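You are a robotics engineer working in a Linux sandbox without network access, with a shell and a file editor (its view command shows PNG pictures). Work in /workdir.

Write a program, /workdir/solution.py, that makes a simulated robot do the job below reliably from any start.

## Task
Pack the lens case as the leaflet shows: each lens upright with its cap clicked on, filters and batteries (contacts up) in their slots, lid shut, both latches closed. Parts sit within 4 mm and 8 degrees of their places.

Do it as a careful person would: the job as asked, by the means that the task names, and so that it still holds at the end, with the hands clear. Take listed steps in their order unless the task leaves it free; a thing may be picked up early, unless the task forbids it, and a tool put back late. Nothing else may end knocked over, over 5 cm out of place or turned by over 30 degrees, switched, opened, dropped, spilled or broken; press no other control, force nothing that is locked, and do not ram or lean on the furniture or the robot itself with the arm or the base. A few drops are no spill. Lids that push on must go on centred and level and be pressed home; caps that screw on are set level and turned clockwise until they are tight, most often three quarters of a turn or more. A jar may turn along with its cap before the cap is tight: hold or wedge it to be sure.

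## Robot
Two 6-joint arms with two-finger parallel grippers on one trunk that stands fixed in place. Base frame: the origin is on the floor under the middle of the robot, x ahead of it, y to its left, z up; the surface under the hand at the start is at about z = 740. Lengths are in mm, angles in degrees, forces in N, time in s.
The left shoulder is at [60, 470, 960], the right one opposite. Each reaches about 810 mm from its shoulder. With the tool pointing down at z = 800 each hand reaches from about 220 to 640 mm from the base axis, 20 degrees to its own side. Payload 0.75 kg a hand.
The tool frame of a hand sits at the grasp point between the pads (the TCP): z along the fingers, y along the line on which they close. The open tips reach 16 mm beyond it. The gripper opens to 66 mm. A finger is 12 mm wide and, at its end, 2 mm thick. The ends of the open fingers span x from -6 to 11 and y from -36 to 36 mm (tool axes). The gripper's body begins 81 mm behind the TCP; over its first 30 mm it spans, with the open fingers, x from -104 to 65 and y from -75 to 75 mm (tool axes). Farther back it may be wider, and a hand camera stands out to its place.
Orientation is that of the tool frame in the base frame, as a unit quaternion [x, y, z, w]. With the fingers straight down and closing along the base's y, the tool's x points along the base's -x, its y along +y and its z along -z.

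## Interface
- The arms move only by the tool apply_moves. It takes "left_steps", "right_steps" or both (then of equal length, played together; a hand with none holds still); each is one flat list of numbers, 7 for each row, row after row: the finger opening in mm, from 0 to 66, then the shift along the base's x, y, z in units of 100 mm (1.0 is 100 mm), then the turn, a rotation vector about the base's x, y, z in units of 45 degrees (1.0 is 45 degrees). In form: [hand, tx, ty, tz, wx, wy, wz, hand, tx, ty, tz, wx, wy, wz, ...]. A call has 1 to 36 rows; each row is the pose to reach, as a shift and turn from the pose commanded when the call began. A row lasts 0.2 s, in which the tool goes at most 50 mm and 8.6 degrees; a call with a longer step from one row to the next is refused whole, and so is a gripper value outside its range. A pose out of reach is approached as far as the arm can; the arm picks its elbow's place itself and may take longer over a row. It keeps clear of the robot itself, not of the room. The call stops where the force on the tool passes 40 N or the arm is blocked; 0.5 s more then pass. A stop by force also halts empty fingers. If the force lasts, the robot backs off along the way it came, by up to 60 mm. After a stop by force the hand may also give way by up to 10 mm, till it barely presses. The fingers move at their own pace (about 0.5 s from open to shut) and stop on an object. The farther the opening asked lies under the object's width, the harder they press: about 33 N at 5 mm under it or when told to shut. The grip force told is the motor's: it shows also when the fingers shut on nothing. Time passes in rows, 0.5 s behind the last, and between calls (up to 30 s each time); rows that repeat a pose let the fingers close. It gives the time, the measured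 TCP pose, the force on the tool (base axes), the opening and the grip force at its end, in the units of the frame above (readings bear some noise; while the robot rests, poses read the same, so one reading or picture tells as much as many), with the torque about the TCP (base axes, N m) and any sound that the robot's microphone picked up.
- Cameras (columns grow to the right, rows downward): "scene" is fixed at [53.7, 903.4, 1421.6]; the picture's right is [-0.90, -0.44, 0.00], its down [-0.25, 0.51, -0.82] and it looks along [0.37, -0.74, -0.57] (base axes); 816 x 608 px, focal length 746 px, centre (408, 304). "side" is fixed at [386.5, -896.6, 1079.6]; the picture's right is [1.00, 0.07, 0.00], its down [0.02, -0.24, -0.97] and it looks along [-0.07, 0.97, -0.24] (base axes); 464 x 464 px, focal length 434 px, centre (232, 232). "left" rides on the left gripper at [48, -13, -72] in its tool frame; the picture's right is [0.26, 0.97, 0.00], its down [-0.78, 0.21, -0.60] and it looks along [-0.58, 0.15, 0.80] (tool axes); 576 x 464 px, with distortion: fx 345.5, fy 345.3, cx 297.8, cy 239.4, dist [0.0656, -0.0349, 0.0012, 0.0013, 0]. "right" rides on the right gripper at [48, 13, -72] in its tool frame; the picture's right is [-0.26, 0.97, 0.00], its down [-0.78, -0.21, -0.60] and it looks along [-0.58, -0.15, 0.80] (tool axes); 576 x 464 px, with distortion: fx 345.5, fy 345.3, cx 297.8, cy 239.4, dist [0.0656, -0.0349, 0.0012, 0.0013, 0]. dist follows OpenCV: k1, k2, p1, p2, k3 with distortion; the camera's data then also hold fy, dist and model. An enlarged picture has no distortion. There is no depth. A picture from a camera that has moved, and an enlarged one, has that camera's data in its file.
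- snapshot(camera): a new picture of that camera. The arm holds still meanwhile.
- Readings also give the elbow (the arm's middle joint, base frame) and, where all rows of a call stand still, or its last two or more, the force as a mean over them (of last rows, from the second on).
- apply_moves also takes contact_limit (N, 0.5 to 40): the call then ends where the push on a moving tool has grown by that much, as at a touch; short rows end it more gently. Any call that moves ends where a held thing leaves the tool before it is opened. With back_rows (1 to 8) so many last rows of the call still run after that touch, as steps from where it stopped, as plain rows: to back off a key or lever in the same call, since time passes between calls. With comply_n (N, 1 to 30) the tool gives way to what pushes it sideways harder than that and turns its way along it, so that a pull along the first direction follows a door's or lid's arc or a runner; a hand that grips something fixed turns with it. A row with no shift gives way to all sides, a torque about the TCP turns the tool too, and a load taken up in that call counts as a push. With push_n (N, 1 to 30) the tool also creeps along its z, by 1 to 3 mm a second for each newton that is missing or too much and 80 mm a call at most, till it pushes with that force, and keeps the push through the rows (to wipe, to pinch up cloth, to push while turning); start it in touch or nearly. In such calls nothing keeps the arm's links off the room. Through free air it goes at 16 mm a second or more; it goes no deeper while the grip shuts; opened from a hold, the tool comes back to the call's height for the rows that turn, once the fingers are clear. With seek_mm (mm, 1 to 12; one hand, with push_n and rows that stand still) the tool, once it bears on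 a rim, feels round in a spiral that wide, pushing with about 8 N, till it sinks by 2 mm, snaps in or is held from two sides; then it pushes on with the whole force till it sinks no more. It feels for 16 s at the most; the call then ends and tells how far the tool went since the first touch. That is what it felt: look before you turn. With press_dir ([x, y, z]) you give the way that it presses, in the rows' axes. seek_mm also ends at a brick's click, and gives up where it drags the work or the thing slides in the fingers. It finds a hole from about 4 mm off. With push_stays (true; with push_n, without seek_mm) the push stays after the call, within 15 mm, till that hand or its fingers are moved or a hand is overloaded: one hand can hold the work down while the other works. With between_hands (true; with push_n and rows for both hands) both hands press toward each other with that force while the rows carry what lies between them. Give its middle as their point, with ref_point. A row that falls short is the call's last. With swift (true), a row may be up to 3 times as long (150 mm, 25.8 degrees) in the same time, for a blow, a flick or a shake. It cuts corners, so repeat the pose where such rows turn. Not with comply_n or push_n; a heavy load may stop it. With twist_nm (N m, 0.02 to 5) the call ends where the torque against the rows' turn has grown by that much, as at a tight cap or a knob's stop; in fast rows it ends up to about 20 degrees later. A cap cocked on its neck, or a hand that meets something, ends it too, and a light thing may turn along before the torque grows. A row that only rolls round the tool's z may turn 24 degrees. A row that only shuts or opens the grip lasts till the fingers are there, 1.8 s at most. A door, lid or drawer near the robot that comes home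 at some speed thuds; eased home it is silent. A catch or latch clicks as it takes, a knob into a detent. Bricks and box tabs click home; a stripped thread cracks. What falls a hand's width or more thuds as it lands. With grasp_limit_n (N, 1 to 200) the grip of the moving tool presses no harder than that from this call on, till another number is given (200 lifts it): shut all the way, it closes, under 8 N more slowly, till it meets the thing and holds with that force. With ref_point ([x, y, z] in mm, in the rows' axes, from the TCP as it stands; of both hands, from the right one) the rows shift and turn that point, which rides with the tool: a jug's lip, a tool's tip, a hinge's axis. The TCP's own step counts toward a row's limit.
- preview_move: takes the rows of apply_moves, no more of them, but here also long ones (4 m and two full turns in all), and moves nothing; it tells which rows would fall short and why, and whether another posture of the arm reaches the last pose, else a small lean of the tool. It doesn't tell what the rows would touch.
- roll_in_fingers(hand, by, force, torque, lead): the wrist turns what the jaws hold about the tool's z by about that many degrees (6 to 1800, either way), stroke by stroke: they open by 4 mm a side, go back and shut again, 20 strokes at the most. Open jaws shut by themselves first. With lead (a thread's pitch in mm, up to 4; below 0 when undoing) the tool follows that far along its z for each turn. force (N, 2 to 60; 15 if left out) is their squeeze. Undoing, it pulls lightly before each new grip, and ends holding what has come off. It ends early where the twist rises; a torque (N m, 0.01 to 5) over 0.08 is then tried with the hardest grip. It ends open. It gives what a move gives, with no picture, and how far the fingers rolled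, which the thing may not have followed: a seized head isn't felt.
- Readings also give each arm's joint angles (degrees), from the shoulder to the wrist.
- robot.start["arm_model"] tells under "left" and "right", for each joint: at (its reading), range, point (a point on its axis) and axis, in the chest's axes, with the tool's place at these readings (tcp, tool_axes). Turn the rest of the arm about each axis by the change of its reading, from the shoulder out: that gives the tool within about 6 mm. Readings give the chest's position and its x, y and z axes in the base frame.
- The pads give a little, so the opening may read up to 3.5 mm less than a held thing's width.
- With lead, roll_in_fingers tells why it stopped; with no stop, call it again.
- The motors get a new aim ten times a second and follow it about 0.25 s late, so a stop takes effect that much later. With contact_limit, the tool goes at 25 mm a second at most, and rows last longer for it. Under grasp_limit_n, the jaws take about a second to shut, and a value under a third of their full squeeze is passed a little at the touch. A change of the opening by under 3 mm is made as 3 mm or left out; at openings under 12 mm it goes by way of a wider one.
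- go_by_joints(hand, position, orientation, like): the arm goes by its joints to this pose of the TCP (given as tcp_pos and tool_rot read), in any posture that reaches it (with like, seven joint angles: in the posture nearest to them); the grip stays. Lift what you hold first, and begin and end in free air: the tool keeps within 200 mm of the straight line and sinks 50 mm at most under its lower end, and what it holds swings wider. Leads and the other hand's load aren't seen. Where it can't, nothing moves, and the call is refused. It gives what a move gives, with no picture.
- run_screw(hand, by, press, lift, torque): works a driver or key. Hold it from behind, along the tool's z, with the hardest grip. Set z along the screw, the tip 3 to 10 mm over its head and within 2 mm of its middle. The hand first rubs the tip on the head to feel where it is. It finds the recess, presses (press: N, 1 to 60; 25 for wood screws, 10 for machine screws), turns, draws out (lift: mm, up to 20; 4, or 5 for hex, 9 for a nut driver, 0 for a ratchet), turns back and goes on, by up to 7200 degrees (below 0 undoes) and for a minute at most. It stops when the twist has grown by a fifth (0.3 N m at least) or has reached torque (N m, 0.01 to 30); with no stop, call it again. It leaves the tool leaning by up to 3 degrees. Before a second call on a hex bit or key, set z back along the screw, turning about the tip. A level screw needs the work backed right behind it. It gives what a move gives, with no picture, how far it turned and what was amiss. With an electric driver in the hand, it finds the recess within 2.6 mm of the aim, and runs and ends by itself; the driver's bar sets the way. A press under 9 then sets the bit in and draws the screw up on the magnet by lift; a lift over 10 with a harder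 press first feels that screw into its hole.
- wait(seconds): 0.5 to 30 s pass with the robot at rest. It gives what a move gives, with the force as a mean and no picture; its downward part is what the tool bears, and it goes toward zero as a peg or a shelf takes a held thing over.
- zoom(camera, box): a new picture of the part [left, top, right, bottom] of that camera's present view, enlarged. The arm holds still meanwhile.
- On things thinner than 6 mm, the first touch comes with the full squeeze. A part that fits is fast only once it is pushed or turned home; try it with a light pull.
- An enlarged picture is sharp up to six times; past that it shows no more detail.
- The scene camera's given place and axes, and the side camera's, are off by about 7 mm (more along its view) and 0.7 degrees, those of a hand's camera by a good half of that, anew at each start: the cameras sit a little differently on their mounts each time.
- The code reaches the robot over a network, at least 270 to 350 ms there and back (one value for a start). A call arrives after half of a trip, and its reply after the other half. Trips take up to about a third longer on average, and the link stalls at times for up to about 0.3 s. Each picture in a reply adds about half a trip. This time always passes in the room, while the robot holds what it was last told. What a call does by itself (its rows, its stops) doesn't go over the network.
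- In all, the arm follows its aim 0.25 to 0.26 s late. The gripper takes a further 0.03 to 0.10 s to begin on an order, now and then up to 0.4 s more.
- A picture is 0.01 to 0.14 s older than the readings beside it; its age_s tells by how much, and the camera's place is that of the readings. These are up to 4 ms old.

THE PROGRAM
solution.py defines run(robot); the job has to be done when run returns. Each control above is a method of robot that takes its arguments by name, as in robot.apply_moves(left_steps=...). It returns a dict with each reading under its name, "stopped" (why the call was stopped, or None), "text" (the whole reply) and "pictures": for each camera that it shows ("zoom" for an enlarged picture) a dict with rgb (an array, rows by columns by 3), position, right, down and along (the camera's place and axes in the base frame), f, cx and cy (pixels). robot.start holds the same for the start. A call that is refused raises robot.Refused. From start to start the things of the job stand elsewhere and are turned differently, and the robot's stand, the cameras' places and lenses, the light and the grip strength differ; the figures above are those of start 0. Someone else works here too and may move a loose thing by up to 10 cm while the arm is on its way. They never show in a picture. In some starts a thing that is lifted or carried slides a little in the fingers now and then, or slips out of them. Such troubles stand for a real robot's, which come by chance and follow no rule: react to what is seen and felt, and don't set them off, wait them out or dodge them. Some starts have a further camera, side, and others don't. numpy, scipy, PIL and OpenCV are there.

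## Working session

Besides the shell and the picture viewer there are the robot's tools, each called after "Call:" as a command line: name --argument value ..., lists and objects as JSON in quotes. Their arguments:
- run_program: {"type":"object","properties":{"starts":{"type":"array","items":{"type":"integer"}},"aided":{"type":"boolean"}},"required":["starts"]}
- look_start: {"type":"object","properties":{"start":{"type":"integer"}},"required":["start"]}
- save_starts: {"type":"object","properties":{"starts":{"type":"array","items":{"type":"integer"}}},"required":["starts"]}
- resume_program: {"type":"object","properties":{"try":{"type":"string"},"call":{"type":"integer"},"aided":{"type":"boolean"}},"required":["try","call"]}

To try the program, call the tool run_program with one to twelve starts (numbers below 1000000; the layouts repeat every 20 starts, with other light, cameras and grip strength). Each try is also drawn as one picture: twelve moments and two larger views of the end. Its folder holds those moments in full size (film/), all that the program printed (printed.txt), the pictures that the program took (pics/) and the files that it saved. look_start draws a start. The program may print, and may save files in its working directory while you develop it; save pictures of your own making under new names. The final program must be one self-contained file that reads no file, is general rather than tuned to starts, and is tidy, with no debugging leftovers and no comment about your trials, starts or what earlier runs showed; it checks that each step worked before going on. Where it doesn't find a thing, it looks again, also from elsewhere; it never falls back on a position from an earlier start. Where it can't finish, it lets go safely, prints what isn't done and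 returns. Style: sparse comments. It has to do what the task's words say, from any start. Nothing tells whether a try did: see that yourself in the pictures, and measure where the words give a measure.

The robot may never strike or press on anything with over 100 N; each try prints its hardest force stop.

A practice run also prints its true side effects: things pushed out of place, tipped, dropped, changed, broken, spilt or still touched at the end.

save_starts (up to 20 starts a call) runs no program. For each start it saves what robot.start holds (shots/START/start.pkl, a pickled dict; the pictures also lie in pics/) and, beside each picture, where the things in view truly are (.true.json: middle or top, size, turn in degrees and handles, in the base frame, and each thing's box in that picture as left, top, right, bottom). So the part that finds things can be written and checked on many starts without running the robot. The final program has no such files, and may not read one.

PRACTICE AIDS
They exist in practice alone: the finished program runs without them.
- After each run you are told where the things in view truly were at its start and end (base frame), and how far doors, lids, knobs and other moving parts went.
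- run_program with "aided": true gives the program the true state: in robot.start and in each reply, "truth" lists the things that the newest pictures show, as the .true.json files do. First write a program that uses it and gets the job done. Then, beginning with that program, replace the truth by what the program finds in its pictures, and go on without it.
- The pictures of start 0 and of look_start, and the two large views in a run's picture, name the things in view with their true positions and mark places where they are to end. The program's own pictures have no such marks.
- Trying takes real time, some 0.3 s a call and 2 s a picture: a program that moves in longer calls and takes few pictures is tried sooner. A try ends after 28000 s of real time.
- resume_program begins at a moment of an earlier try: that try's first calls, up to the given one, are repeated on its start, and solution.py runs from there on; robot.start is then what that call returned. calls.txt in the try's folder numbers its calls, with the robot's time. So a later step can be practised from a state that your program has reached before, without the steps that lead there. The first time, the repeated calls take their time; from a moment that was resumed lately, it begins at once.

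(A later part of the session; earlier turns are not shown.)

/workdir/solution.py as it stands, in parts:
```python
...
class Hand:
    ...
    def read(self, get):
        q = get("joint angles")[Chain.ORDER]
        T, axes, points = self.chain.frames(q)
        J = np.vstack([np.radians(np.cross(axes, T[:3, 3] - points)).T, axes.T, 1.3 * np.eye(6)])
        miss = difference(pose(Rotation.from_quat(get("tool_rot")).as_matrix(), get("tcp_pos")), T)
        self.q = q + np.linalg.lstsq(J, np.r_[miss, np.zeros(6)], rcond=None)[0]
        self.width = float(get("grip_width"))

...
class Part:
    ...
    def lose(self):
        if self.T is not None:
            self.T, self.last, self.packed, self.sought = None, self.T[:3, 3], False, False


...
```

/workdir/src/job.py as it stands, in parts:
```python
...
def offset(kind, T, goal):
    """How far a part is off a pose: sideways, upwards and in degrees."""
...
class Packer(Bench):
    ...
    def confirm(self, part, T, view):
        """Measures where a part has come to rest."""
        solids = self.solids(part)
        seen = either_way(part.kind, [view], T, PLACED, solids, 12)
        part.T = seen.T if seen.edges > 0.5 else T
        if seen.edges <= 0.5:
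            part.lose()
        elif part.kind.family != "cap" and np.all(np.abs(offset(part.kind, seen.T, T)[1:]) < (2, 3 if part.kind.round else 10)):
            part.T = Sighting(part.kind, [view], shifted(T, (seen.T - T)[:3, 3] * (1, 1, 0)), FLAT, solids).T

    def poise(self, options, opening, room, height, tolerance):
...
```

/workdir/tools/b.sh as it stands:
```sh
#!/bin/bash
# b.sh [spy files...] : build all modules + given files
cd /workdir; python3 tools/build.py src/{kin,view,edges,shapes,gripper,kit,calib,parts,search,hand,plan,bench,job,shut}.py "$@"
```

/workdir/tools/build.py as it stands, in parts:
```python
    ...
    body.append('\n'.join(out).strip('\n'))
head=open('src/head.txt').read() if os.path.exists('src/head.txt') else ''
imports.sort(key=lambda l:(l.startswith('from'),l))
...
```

```bash
cd /workdir; cat src/kin.py src/view.py src/shapes.py src/edges.py
```

```text
import numpy as np
from scipy.spatial.transform import Rotation

UP = np.array([0.0, 0.0, 1.0])


def unit(v):
    v = np.asarray(v, float)
    return v / (np.linalg.norm(v, axis=-1, keepdims=True) + 1e-12)


def rot(v):
    """Rotation matrix of a rotation vector in radians."""
    x, y, z = v
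    a = (x * x + y * y + z * z) ** 0.5
    K = np.array([[0, -z, y], [z, 0, -x], [-y, x, 0]], float)
    if a < 1e-9:
        return np.eye(3) + K
    return np.eye(3) + np.sin(a) / a * K + (1 - np.cos(a)) / (a * a) * K @ K


def rotvec(R):
    return Rotation.from_matrix(R).as_rotvec()


def rx(deg):
    return rot((np.radians(deg), 0, 0))


def ry(deg):
    return rot((0, np.radians(deg), 0))


def rz(deg):
    return rot((0, 0, np.radians(deg)))


def pose(R=None, p=(0, 0, 0)):
    T = np.eye(4)
    if R is not None:
        T[:3, :3] = R
    T[:3, 3] = p
    return T


def inv(T):
    return pose(T[:3, :3].T, -T[:3, :3].T @ T[:3, 3])


def carry(T, pts):
    return np.asarray(pts) @ T[:3, :3].T + T[:3, 3]


def shifted(T, d):
    return pose(T[:3, :3], T[:3, 3] + d)


def angle_between(A, B):
    return float(np.degrees(np.arccos(np.clip((np.trace(A[:3, :3].T @ B[:3, :3]) - 1) / 2, -1, 1))))


def tool_rot(heading, tilt, spin=0.0):
    """Fingers lean by tilt towards heading; with spin 0 the camera is on that far side."""
    return rz(heading) @ ry(-tilt) @ np.diag([1.0, -1.0, -1.0]) @ rz(spin)


class Chain:
    """Kinematics of one arm; angles are six joint readings in degrees."""
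    ORDER = [0, 1, 3, 4, 5, 6]

    def __init__(self, model, chest):
        P = np.array(model["point"])[self.ORDER]
        A = unit(np.array(model["axis"])[self.ORDER])
        at = np.array(model["at"])[self.ORDER]
        self.range = np.array(model["range"])[self.ORDER]
        self.shoulder = P[1] + chest
        tcp, tool_z = np.array(model["tcp"]), np.array(model["tool_axes"])[2]
        upper, fore = P[2] - P[1], P[4] - P[2]
        self.upper, self.fore = np.linalg.norm(upper), np.linalg.norm(fore)
        self.hand = np.linalg.norm(tcp - P[4])
        self.crank = np.degrees(np.arccos(upper[2] / self.upper)) * np.sign(np.cross(UP, upper) @ A[1]) - at[1]
        self.sign = np.array([np.sign(A[0, 2]), 1, 1, np.sign(A[3] @ fore), 1, np.sign(A[5] @ tool_z)])

    def frames(self, q):
        a = np.asarray(q) * self.sign
        R0 = rz(a[0])
        elbow = self.shoulder + R0 @ ry(a[1] + self.crank)[:, 2] * self.upper
        R2 = R0 @ ry(a[1] + a[2])
        wrist = elbow + R2[:, 2] * self.fore
        R3 = R2 @ rz(a[3])
        R5 = R3 @ ry(a[4]) @ rz(a[5])
        axes = np.array([UP, R0[:, 1], R0[:, 1], R2[:, 2], R3[:, 1], R5[:, 2]]) * self.sign[:, None]
        points = np.array([self.shoulder, self.shoulder, elbow, wrist, wrist, wrist])
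        return pose(R5, wrist + R5[:, 2] * self.hand), axes, points

    def fk(self, q):
        return self.frames(q)[0]

    def ik(self, T, near=None):
        """Elbow-up solution with the wrist bent downwards, or None where out of reach."""
        w = T[:3, 3] - T[:3, 2] * self.hand - self.shoulder
        d = np.linalg.norm(w)
        if not 60 < d < self.upper + self.fore - 0.5:
            return None
        yaw = np.degrees(np.arctan2(w[1], w[0]))
        line = np.degrees(np.arccos(w[2] / d))
        up = line - np.degrees(np.arccos((self.upper ** 2 + d * d - self.fore ** 2) / (2 * self.upper * d)))
        fo = line + np.degrees(np.arccos((self.fore ** 2 + d * d - self.upper ** 2) / (2 * self.fore * d)))
        M = (rz(yaw) @ ry(fo)).T @ T[:3, :3]
        a = np.array([yaw, up - self.crank, fo - up + self.crank, np.degrees(np.arctan2(M[1, 2], M[0, 2])),
                      np.degrees(np.arccos(np.clip(M[2, 2], -1, 1))), np.degrees(np.arctan2(M[2, 1], -M[2, 0]))])
        q = a * self.sign
        if near is not None:
            q[[3, 5]] += 360 * np.round((near[[3, 5]] - q[[3, 5]]) / 360)
        return q

    def slack(self, q):
        """Degrees left to the nearest joint limit."""
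        return float(np.min(np.minimum(q - self.range[:, 0], self.range[:, 1] - q)))
import cv2
import numpy as np
from kin import *


class View:
    """One picture, freed of its lens's distortion; T is the camera's pose, blind marks pixels of no use."""

    def __init__(self, pic):
        self.h, self.w = pic["rgb"].shape[:2]
        self.f = np.array([pic["f"], pic.get("fy", pic["f"])])
        self.c = np.array([pic["cx"], pic["cy"]]) - 0.5
        K = np.array([[self.f[0], 0, self.c[0]], [0, self.f[1], self.c[1]], [0, 0, 1]])
        source = cv2.initUndistortRectifyMap(K, np.array(pic.get("dist", np.zeros(5))), None, K, (self.w, self.h),
                                             cv2.CV_32FC2)[0]
        rgb = cv2.remap(np.float32(pic["rgb"]), source, None, cv2.INTER_CUBIC, borderMode=cv2.BORDER_REPLICATE)
        self.img = cv2.GaussianBlur(np.maximum(rgb, 0), (0, 0), 0.7)
        self.blind = np.uint8(~self.inside(source, 0))
        axes = np.array([pic["right"], pic["down"], pic["along"]]).T
        self.read = pose(Rotation.from_matrix(axes).as_matrix(), pic["position"])
        self.T = self.read.copy()

    @property
    def eye(self):
        return self.T[:3, 3]

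    def pixels(self, P):
        return np.clip(P[..., :2] / np.maximum(P[..., 2:], 1e-3), -9, 9) * self.f + self.c

    def project(self, pts, T=None):
        T = self.T if T is None else T
        return self.pixels((np.asarray(pts, float) - T[:3, 3]) @ T[:3, :3])

    def on_plane(self, px, z):
        d = np.column_stack([(px - self.c) / self.f, np.ones(len(px))]) @ self.T[:3, :3].T
        return self.eye + d * ((z - self.eye[2]) / np.minimum(d[:, 2:], -1e-3))

    def inside(self, px, margin=2):
        return (px[..., 0] > margin) & (px[..., 0] < self.w - 1 - margin) & \
               (px[..., 1] > margin) & (px[..., 1] < self.h - 1 - margin)

    def sees(self, pts, solids=()):
        px = self.project(pts)
        seen = self.inside(px, 3) & (sample(self.blind, px, True) == 0)
        for solid in solids:
            seen[seen] = ~solid.hides(self.eye, pts[seen])
        return seen

    def cover(self, clouds, grow=0):
        """Pixels that are blind or lie behind the convex hulls of clouds of points."""
        mask = np.zeros((self.h, self.w), np.uint8)
        for pts in clouds:
            Q = (pts - self.eye) @ self.T[:3, :3]
            Q = Q[Q[:, 2] > 4]
            if len(Q) > 2:
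                cv2.fillConvexPoly(mask, cv2.convexHull(np.round(self.pixels(Q)).astype(np.int32)), 1)
        return self.blind | cv2.dilate(mask, np.ones((2 * grow + 1,) * 2, np.uint8))


def sample(img, px, nearest=False):
    flat = np.float32(px).reshape(-1, 2)
    n = len(flat)
    padded = np.zeros((n // 512 * 512 + 512, 2), np.float32)
    padded[:n] = flat
    out = cv2.remap(img, padded.reshape(-1, 512, 2), None, cv2.INTER_NEAREST if nearest else cv2.INTER_LINEAR,
                    borderMode=cv2.BORDER_REPLICATE)
    return out.reshape((-1,) + img.shape[2:])[:n].reshape(px.shape[:-1] + img.shape[2:])
import numpy as np
from edges import *

X, Y = np.eye(3)[:2]


class Solid:
    """A box or a cylinder round its z, by the pose of its middle and its half sizes."""

    def __init__(self, T, half, round_=False):
        self.T, self.half, self.round = T, np.asarray(half, float), round_

    def moved(self, T):
        return Solid(T @ self.T, self.half, self.round)

    def distance(self, pts):
        p = np.abs((pts - self.T[:3, 3]) @ self.T[:3, :3])
        if self.round:
            d = np.stack([np.hypot(p[..., 0], p[..., 1]) - self.half[0], p[..., 2] - self.half[2]], -1)
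        else:
            d = p - self.half
        return np.linalg.norm(np.maximum(d, 0), axis=-1) + np.minimum(d.max(-1), 0)

    def hides(self, eye, pts):
        a, d = (eye - self.T[:3, 3]) @ self.T[:3, :3], (pts - eye) @ self.T[:3, :3] + 1e-9
        low, high = (-self.half - a) / d, (self.half - a) / d
        if self.round:
            dd = np.sum(d[:, :2] ** 2, 1)
            middle = -(d[:, :2] @ a[:2]) / dd
            chord = np.sqrt(np.maximum(middle ** 2 - (a[:2] @ a[:2] - self.half[0] ** 2) / dd, 0))
            low[:, :2], high[:, :2] = (middle - chord)[:, None], (middle + chord)[:, None]
        enter, leave = np.minimum(low, high).max(1), np.maximum(low, high).min(1)
        return (enter < leave) & (leave > 0) & (enter < 0.995)

    def points(self, step=25.0):
        """Points all over the solid's surface."""
        axes = [np.linspace(-h, h, int(np.ceil(2 * h / step)) + 1) for h in self.half]
        if self.round:
            ends = [circle((0, 0, z), r, 12).P for z in axes[2][[0, -1]] for r in np.arange(step / 2, self.half[0], step)]
            P = np.concatenate([circle((0, 0, z), self.half[0], 20).P for z in axes[2]] + ends)
        else:
            P = np.stack(np.meshgrid(*axes), -1).reshape(-1, 3)
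            P = P[np.any(np.abs(P) > self.half - 1e-6, 1)]
        return carry(self.T, P)


def block(low, high):
    low, high = np.asarray(low, float), np.asarray(high, float)
    return Solid(pose(None, (low + high) / 2), (high - low) / 2)


class Contour:
    """Edges of a body, each between two faces a and b. Rims show as its silhouette, creases where both faces show."""

    def __init__(self):
        self.pieces = []

    def add(self, outline, a, b=None, rim=False, crease=0.0, bulge=0.0):
        n = len(outline.P)
        faces = [np.broadcast_to(v, (n, 3)) for v in (a, a if b is None else b)]
        self.pieces.append((outline, *faces, np.full(n, rim), np.full(n, crease), np.full(n, bulge)))
        outlines, *rest = zip(*self.pieces)
        self.all = join(outlines)
        self.a, self.b, self.rim, self.crease, self.bulge = map(np.concatenate, rest)
        return self

    def mark(self, outline, face):
        return self.add(outline, face, crease=1.0)

    def box(self, half, step, bulge=0.0, trim=2.0, crease=0.0, **kw):
        for u, v, w in (np.eye(3), np.eye(3)[[1, 2, 0]], np.eye(3)[[2, 0, 1]]):
            for a, b in ((u, v), (u, -v), (-u, v), (-u, -v)):
                middle = (a + b) * (half - bulge)
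                self.add(segment(middle - w * half, middle + w * half, a + b, step, trim, **kw), a, b, True, crease, bulge)
        return self

    def drum(self, r, low, high, n, step):
        for z, end in ((low, -UP), (high, UP)):
            ring = circle((0, 0, z), r, n)
            self.add(ring, end, ring.out, True)
        for z in np.arange(low + step / 2, high - step / 4, step):
            ring = circle((0, 0, z), r, n)
            self.add(Outline(ring.P, UP, ring.out), ring.out @ rz(180 / n), ring.out @ rz(-180 / n), True)
        return self

    def seen_from(self, eye):
        o = self.all
        ray = unit(eye - o.P)
        a, b = np.sum(self.a * ray, 1), np.sum(self.b * ray, 1)
        rim = self.rim & (a * b < 0)
        across = unit(np.cross(o.D, ray))
        across *= np.sign(np.sum(across * (self.a + self.b), 1))[:, None]
        out = np.where(rim[:, None], across, o.out)
        weight = np.where(rim, 1.0, self.crease * (np.minimum(a, b) > 0.22)) * o.weight
        return Outline(o.P + self.bulge[:, None] * out, o.D, out, o.colour, o.ridge, weight)[weight > 0]
import cv2
import numpy as np
from view import *

GREY = np.ones(3) / 3 ** 0.5


class Outline:
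    """Points on edges: place, tangent, outward direction, colour step (inside minus outside; zero for any)."""

    def __init__(self, P, D, out, colour=(0, 0, 0), ridge=False, weight=1.0):
        self.P = np.asarray(P, float).reshape(-1, 3)
        n = len(self.P)
        self.D, self.out, self.colour = (np.broadcast_to(unit(a), (n, 3)) for a in (D, out, colour))
        self.ridge = np.broadcast_to(ridge, n)
        self.weight = np.broadcast_to(np.asarray(weight, float), n)

    def parts(self):
        return self.P, self.D, self.out, self.colour, self.ridge, self.weight

    def __getitem__(self, keep):
        return Outline(*(a[keep] for a in self.parts()))

    def moved(self, T):
        R = T[:3, :3].T
        return Outline(carry(T, self.P), self.D @ R, self.out @ R, self.colour, self.ridge, self.weight)


def join(outlines):
    return Outline(*(np.concatenate(a) for a in zip(*(o.parts() for o in outlines))))


def segment(a, b, out, step, trim=0.0, **kw):
    a, b = np.asarray(a, float), np.asarray(b, float)
    length = np.linalg.norm(b - a)
    n = max(2, int(round((length - 2 * trim) / step)))
    s = (trim + (np.arange(n) + 0.5) / n * (length - 2 * trim)) / length
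    return Outline(a + s[:, None] * (b - a), b - a, out, **kw)


def rectangle(centre, u, v, step, trim=0.8, **kw):
    c, u, v = (np.asarray(a, float) for a in (centre, u, v))
    return join([segment(c + a - b, c + a + b, a, step, trim, **kw) for a, b in ((u, v), (-u, v), (v, u), (-v, u))])


def circle(centre, r, n=48, **kw):
    a = (np.arange(n) + 0.5) * 2 * np.pi / n
    out = np.stack([np.cos(a), np.sin(a), 0 * a], 1)
    return Outline(np.asarray(centre) + r * out, np.cross(UP, out), out, **kw)


class Matches:
    """Edges of a picture found across the outline of a body at pose B, up to three for each point."""
    FLOOR = 0.035

    def __init__(self, view, outline, reach, B=np.eye(4), hidden=None):
        hidden = view.blind if hidden is None else hidden
        px = view.project(carry(B, outline.P))
        keep = view.inside(px, 3) & (sample(hidden, px, True) == 0)
        o = outline[keep].moved(B)
        self.view, self.P, self.px, self.weight = view, outline.P[keep], px[keep], o.weight
        along = unit(view.project(o.P + 0.2 * o.D) - self.px)
        n = np.stack([-along[:, 1], along[:, 0]], 1)
        self.n = n * np.where(np.sum(n * (view.project(o.P + 0.2 * o.out) - self.px), 1) < 0, -1, 1)[:, None]
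        reach = int(np.ceil(reach))
        steps = np.arange(-reach - 3, reach + 4)
        line = self.px[:, None] + steps[:, None] * self.n[:, None]
        profile = sum(sample(view.img, line + k * along[:, None]) for k in (-1.5, 0, 1.5)) / 3
        slope = (profile[:, 1:-3] - profile[:, 3:-1]) / 2
        bend = (2 * profile[:, 2:-2] - profile[:, :-4] - profile[:, 4:]) / 3
        change = np.where(o.ridge[:, None, None], bend, slope)
        signed = np.einsum("nkc,nc->nk", change, o.colour)
        response = np.where(o.colour.any(1)[:, None], signed, np.linalg.norm(change, axis=2))
        a, b, c = response[:, :-2], response[:, 1:-1], response[:, 2:]
        strength = b / (profile[:, 3:-3].mean(2) + 25)
        good = (b > a) & (b >= c) & (strength > self.FLOOR) & view.inside(line[:, 3:-3], 1)
        strength = np.where(good & (sample(hidden, line[:, 3:-3], True) == 0), strength, 0)
        strength[strength < 0.25 * strength.max(1, initial=0)[:, None]] = 0
        offset = steps[3:-3] + np.clip(0.5 * (a - c) / np.minimum(a - 2 * b + c, -1e-6), -0.5, 0.5)
        best = np.argsort(-strength, 1)[:, :3]
        strength = np.take_along_axis(strength, best, 1)
        self.offset = np.where(strength > 0, np.take_along_axis(offset, best, 1), 1e3)
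        self.clarity = np.minimum(1, strength / (3 * self.FLOOR))

    def residuals(self, P, T):
        """Pixels to the nearest found edge, its clarity, and how the pixels change as the points move."""
        Q = (P - T[:3, 3]) @ T[:3, :3]
        gaps = self.offset - np.sum((self.view.pixels(Q) - self.px) * self.n, 1)[:, None]
        pick = np.argmin(np.abs(gaps), 1)
        rows = np.arange(len(pick))
        g = self.n * self.view.f / np.maximum(Q[:, 2:], 1)
        g = np.column_stack([g, -np.sum(g * Q[:, :2], 1) / np.maximum(Q[:, 2], 1)])
        return gaps[rows, pick], self.clarity[rows, pick] * self.weight, g @ T[:3, :3].T


def tukey(r, scale):
    return np.maximum(0, 1 - (r / scale) ** 2) ** 2


def nudged(T, x):
    """Shift by x[:3] mm and turn about the frame's own origin by x[3:] degrees, in world axes."""
    return pose(rot(np.radians(x[3:])) @ T[:3, :3], T[:3, 3] + x[:3])


def difference(T, T0):
    return np.concatenate([T[:3, 3] - T0[:3, 3], np.degrees(rotvec(T[:3, :3] @ T0[:3, :3].T))])


def fit(links, poses, priors, prior_info, scales):
    """Poses that lay outlines on their edges, with the edges' information matrix and a score for each link.

    A link is (matches, index of its camera's pose, index of its body's pose); None stands for a fixed one.
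    """
    poses = list(poses)
    for step, scale in enumerate(list(scales) + [2.0]):
        info, pull, scores = np.zeros_like(prior_info), np.zeros(len(prior_info)), []
        for m, camera, body in links:
            P = m.P if body is None else carry(poses[body], m.P)
            r, w, g = m.residuals(P, m.view.T if camera is None else poses[camera])
            J = np.zeros((len(r), len(pull)))
            for k, sign in ((camera, -1), (body, 1)):
                if k is not None:
                    J[:, 6 * k:6 * k + 6] = sign * np.column_stack([g, np.radians(np.cross(P - poses[k][:3, 3], g))])
            w = w * tukey(r, scale) / max(1.0, scale / 2) ** 2
            info, pull = info + (J.T * w) @ J, pull + (J.T * w) @ r
            scores.append(float(w.sum()))
        if step == len(scales):
            return poses, info, scores
        off = np.concatenate([difference(T, prior) for T, prior in zip(poses, priors)])
        x = np.linalg.solve(info + prior_info, pull - prior_info @ off)
        poses = [nudged(T, dx) for T, dx in zip(poses, x.reshape(-1, 6))]
```

```bash
cd /workdir; python3 - <<'E'
p='src/job.py';s=open(p).read()
old='''        part.T = seen.T if seen.edges > 0.5 else T
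        if seen.edges <= 0.5:
            part.lose()
        elif part.kind.family != "cap" and np.all(np.abs(offset(part.kind, seen.T, T)[1:]) < (2, 3 if part.kind.round else 10)):
'''
new='''        part.T = seen.T if seen.edges > 0.5 else T
        level = np.all(np.abs(offset(part.kind, seen.T, T)[1:]) < (2, 3 if part.kind.round else 10))
        if seen.edges <= 0.5:
            part.lose()
        elif level and part.kind.family != "cap":
'''
assert old in s
s=s.replace(old,new);open(p,'w').write(s)
open('src/head.txt','w').write('''"""Packs the lens case: lenses, caps, filters and batteries, then the lid and the latches.

The hand cameras fit edge models of the mat, the case and the parts; the same fits calibrate each arm as it works.
Lengths are in mm, angles in degrees, forces in N.
"""
''')
E
bash tools/b.sh exp/spy.py; head -8 solution.py
```

```text
"""Packs the lens case: lenses, caps, filters and batteries, then the lid and the latches.

The hand cameras fit edge models of the mat, the case and the parts; the same fits calibrate each arm as it works.
Lengths are in mm, angles in degrees, forces in N.
"""
import cv2
import numpy as np
import pickle, time, traceback
```

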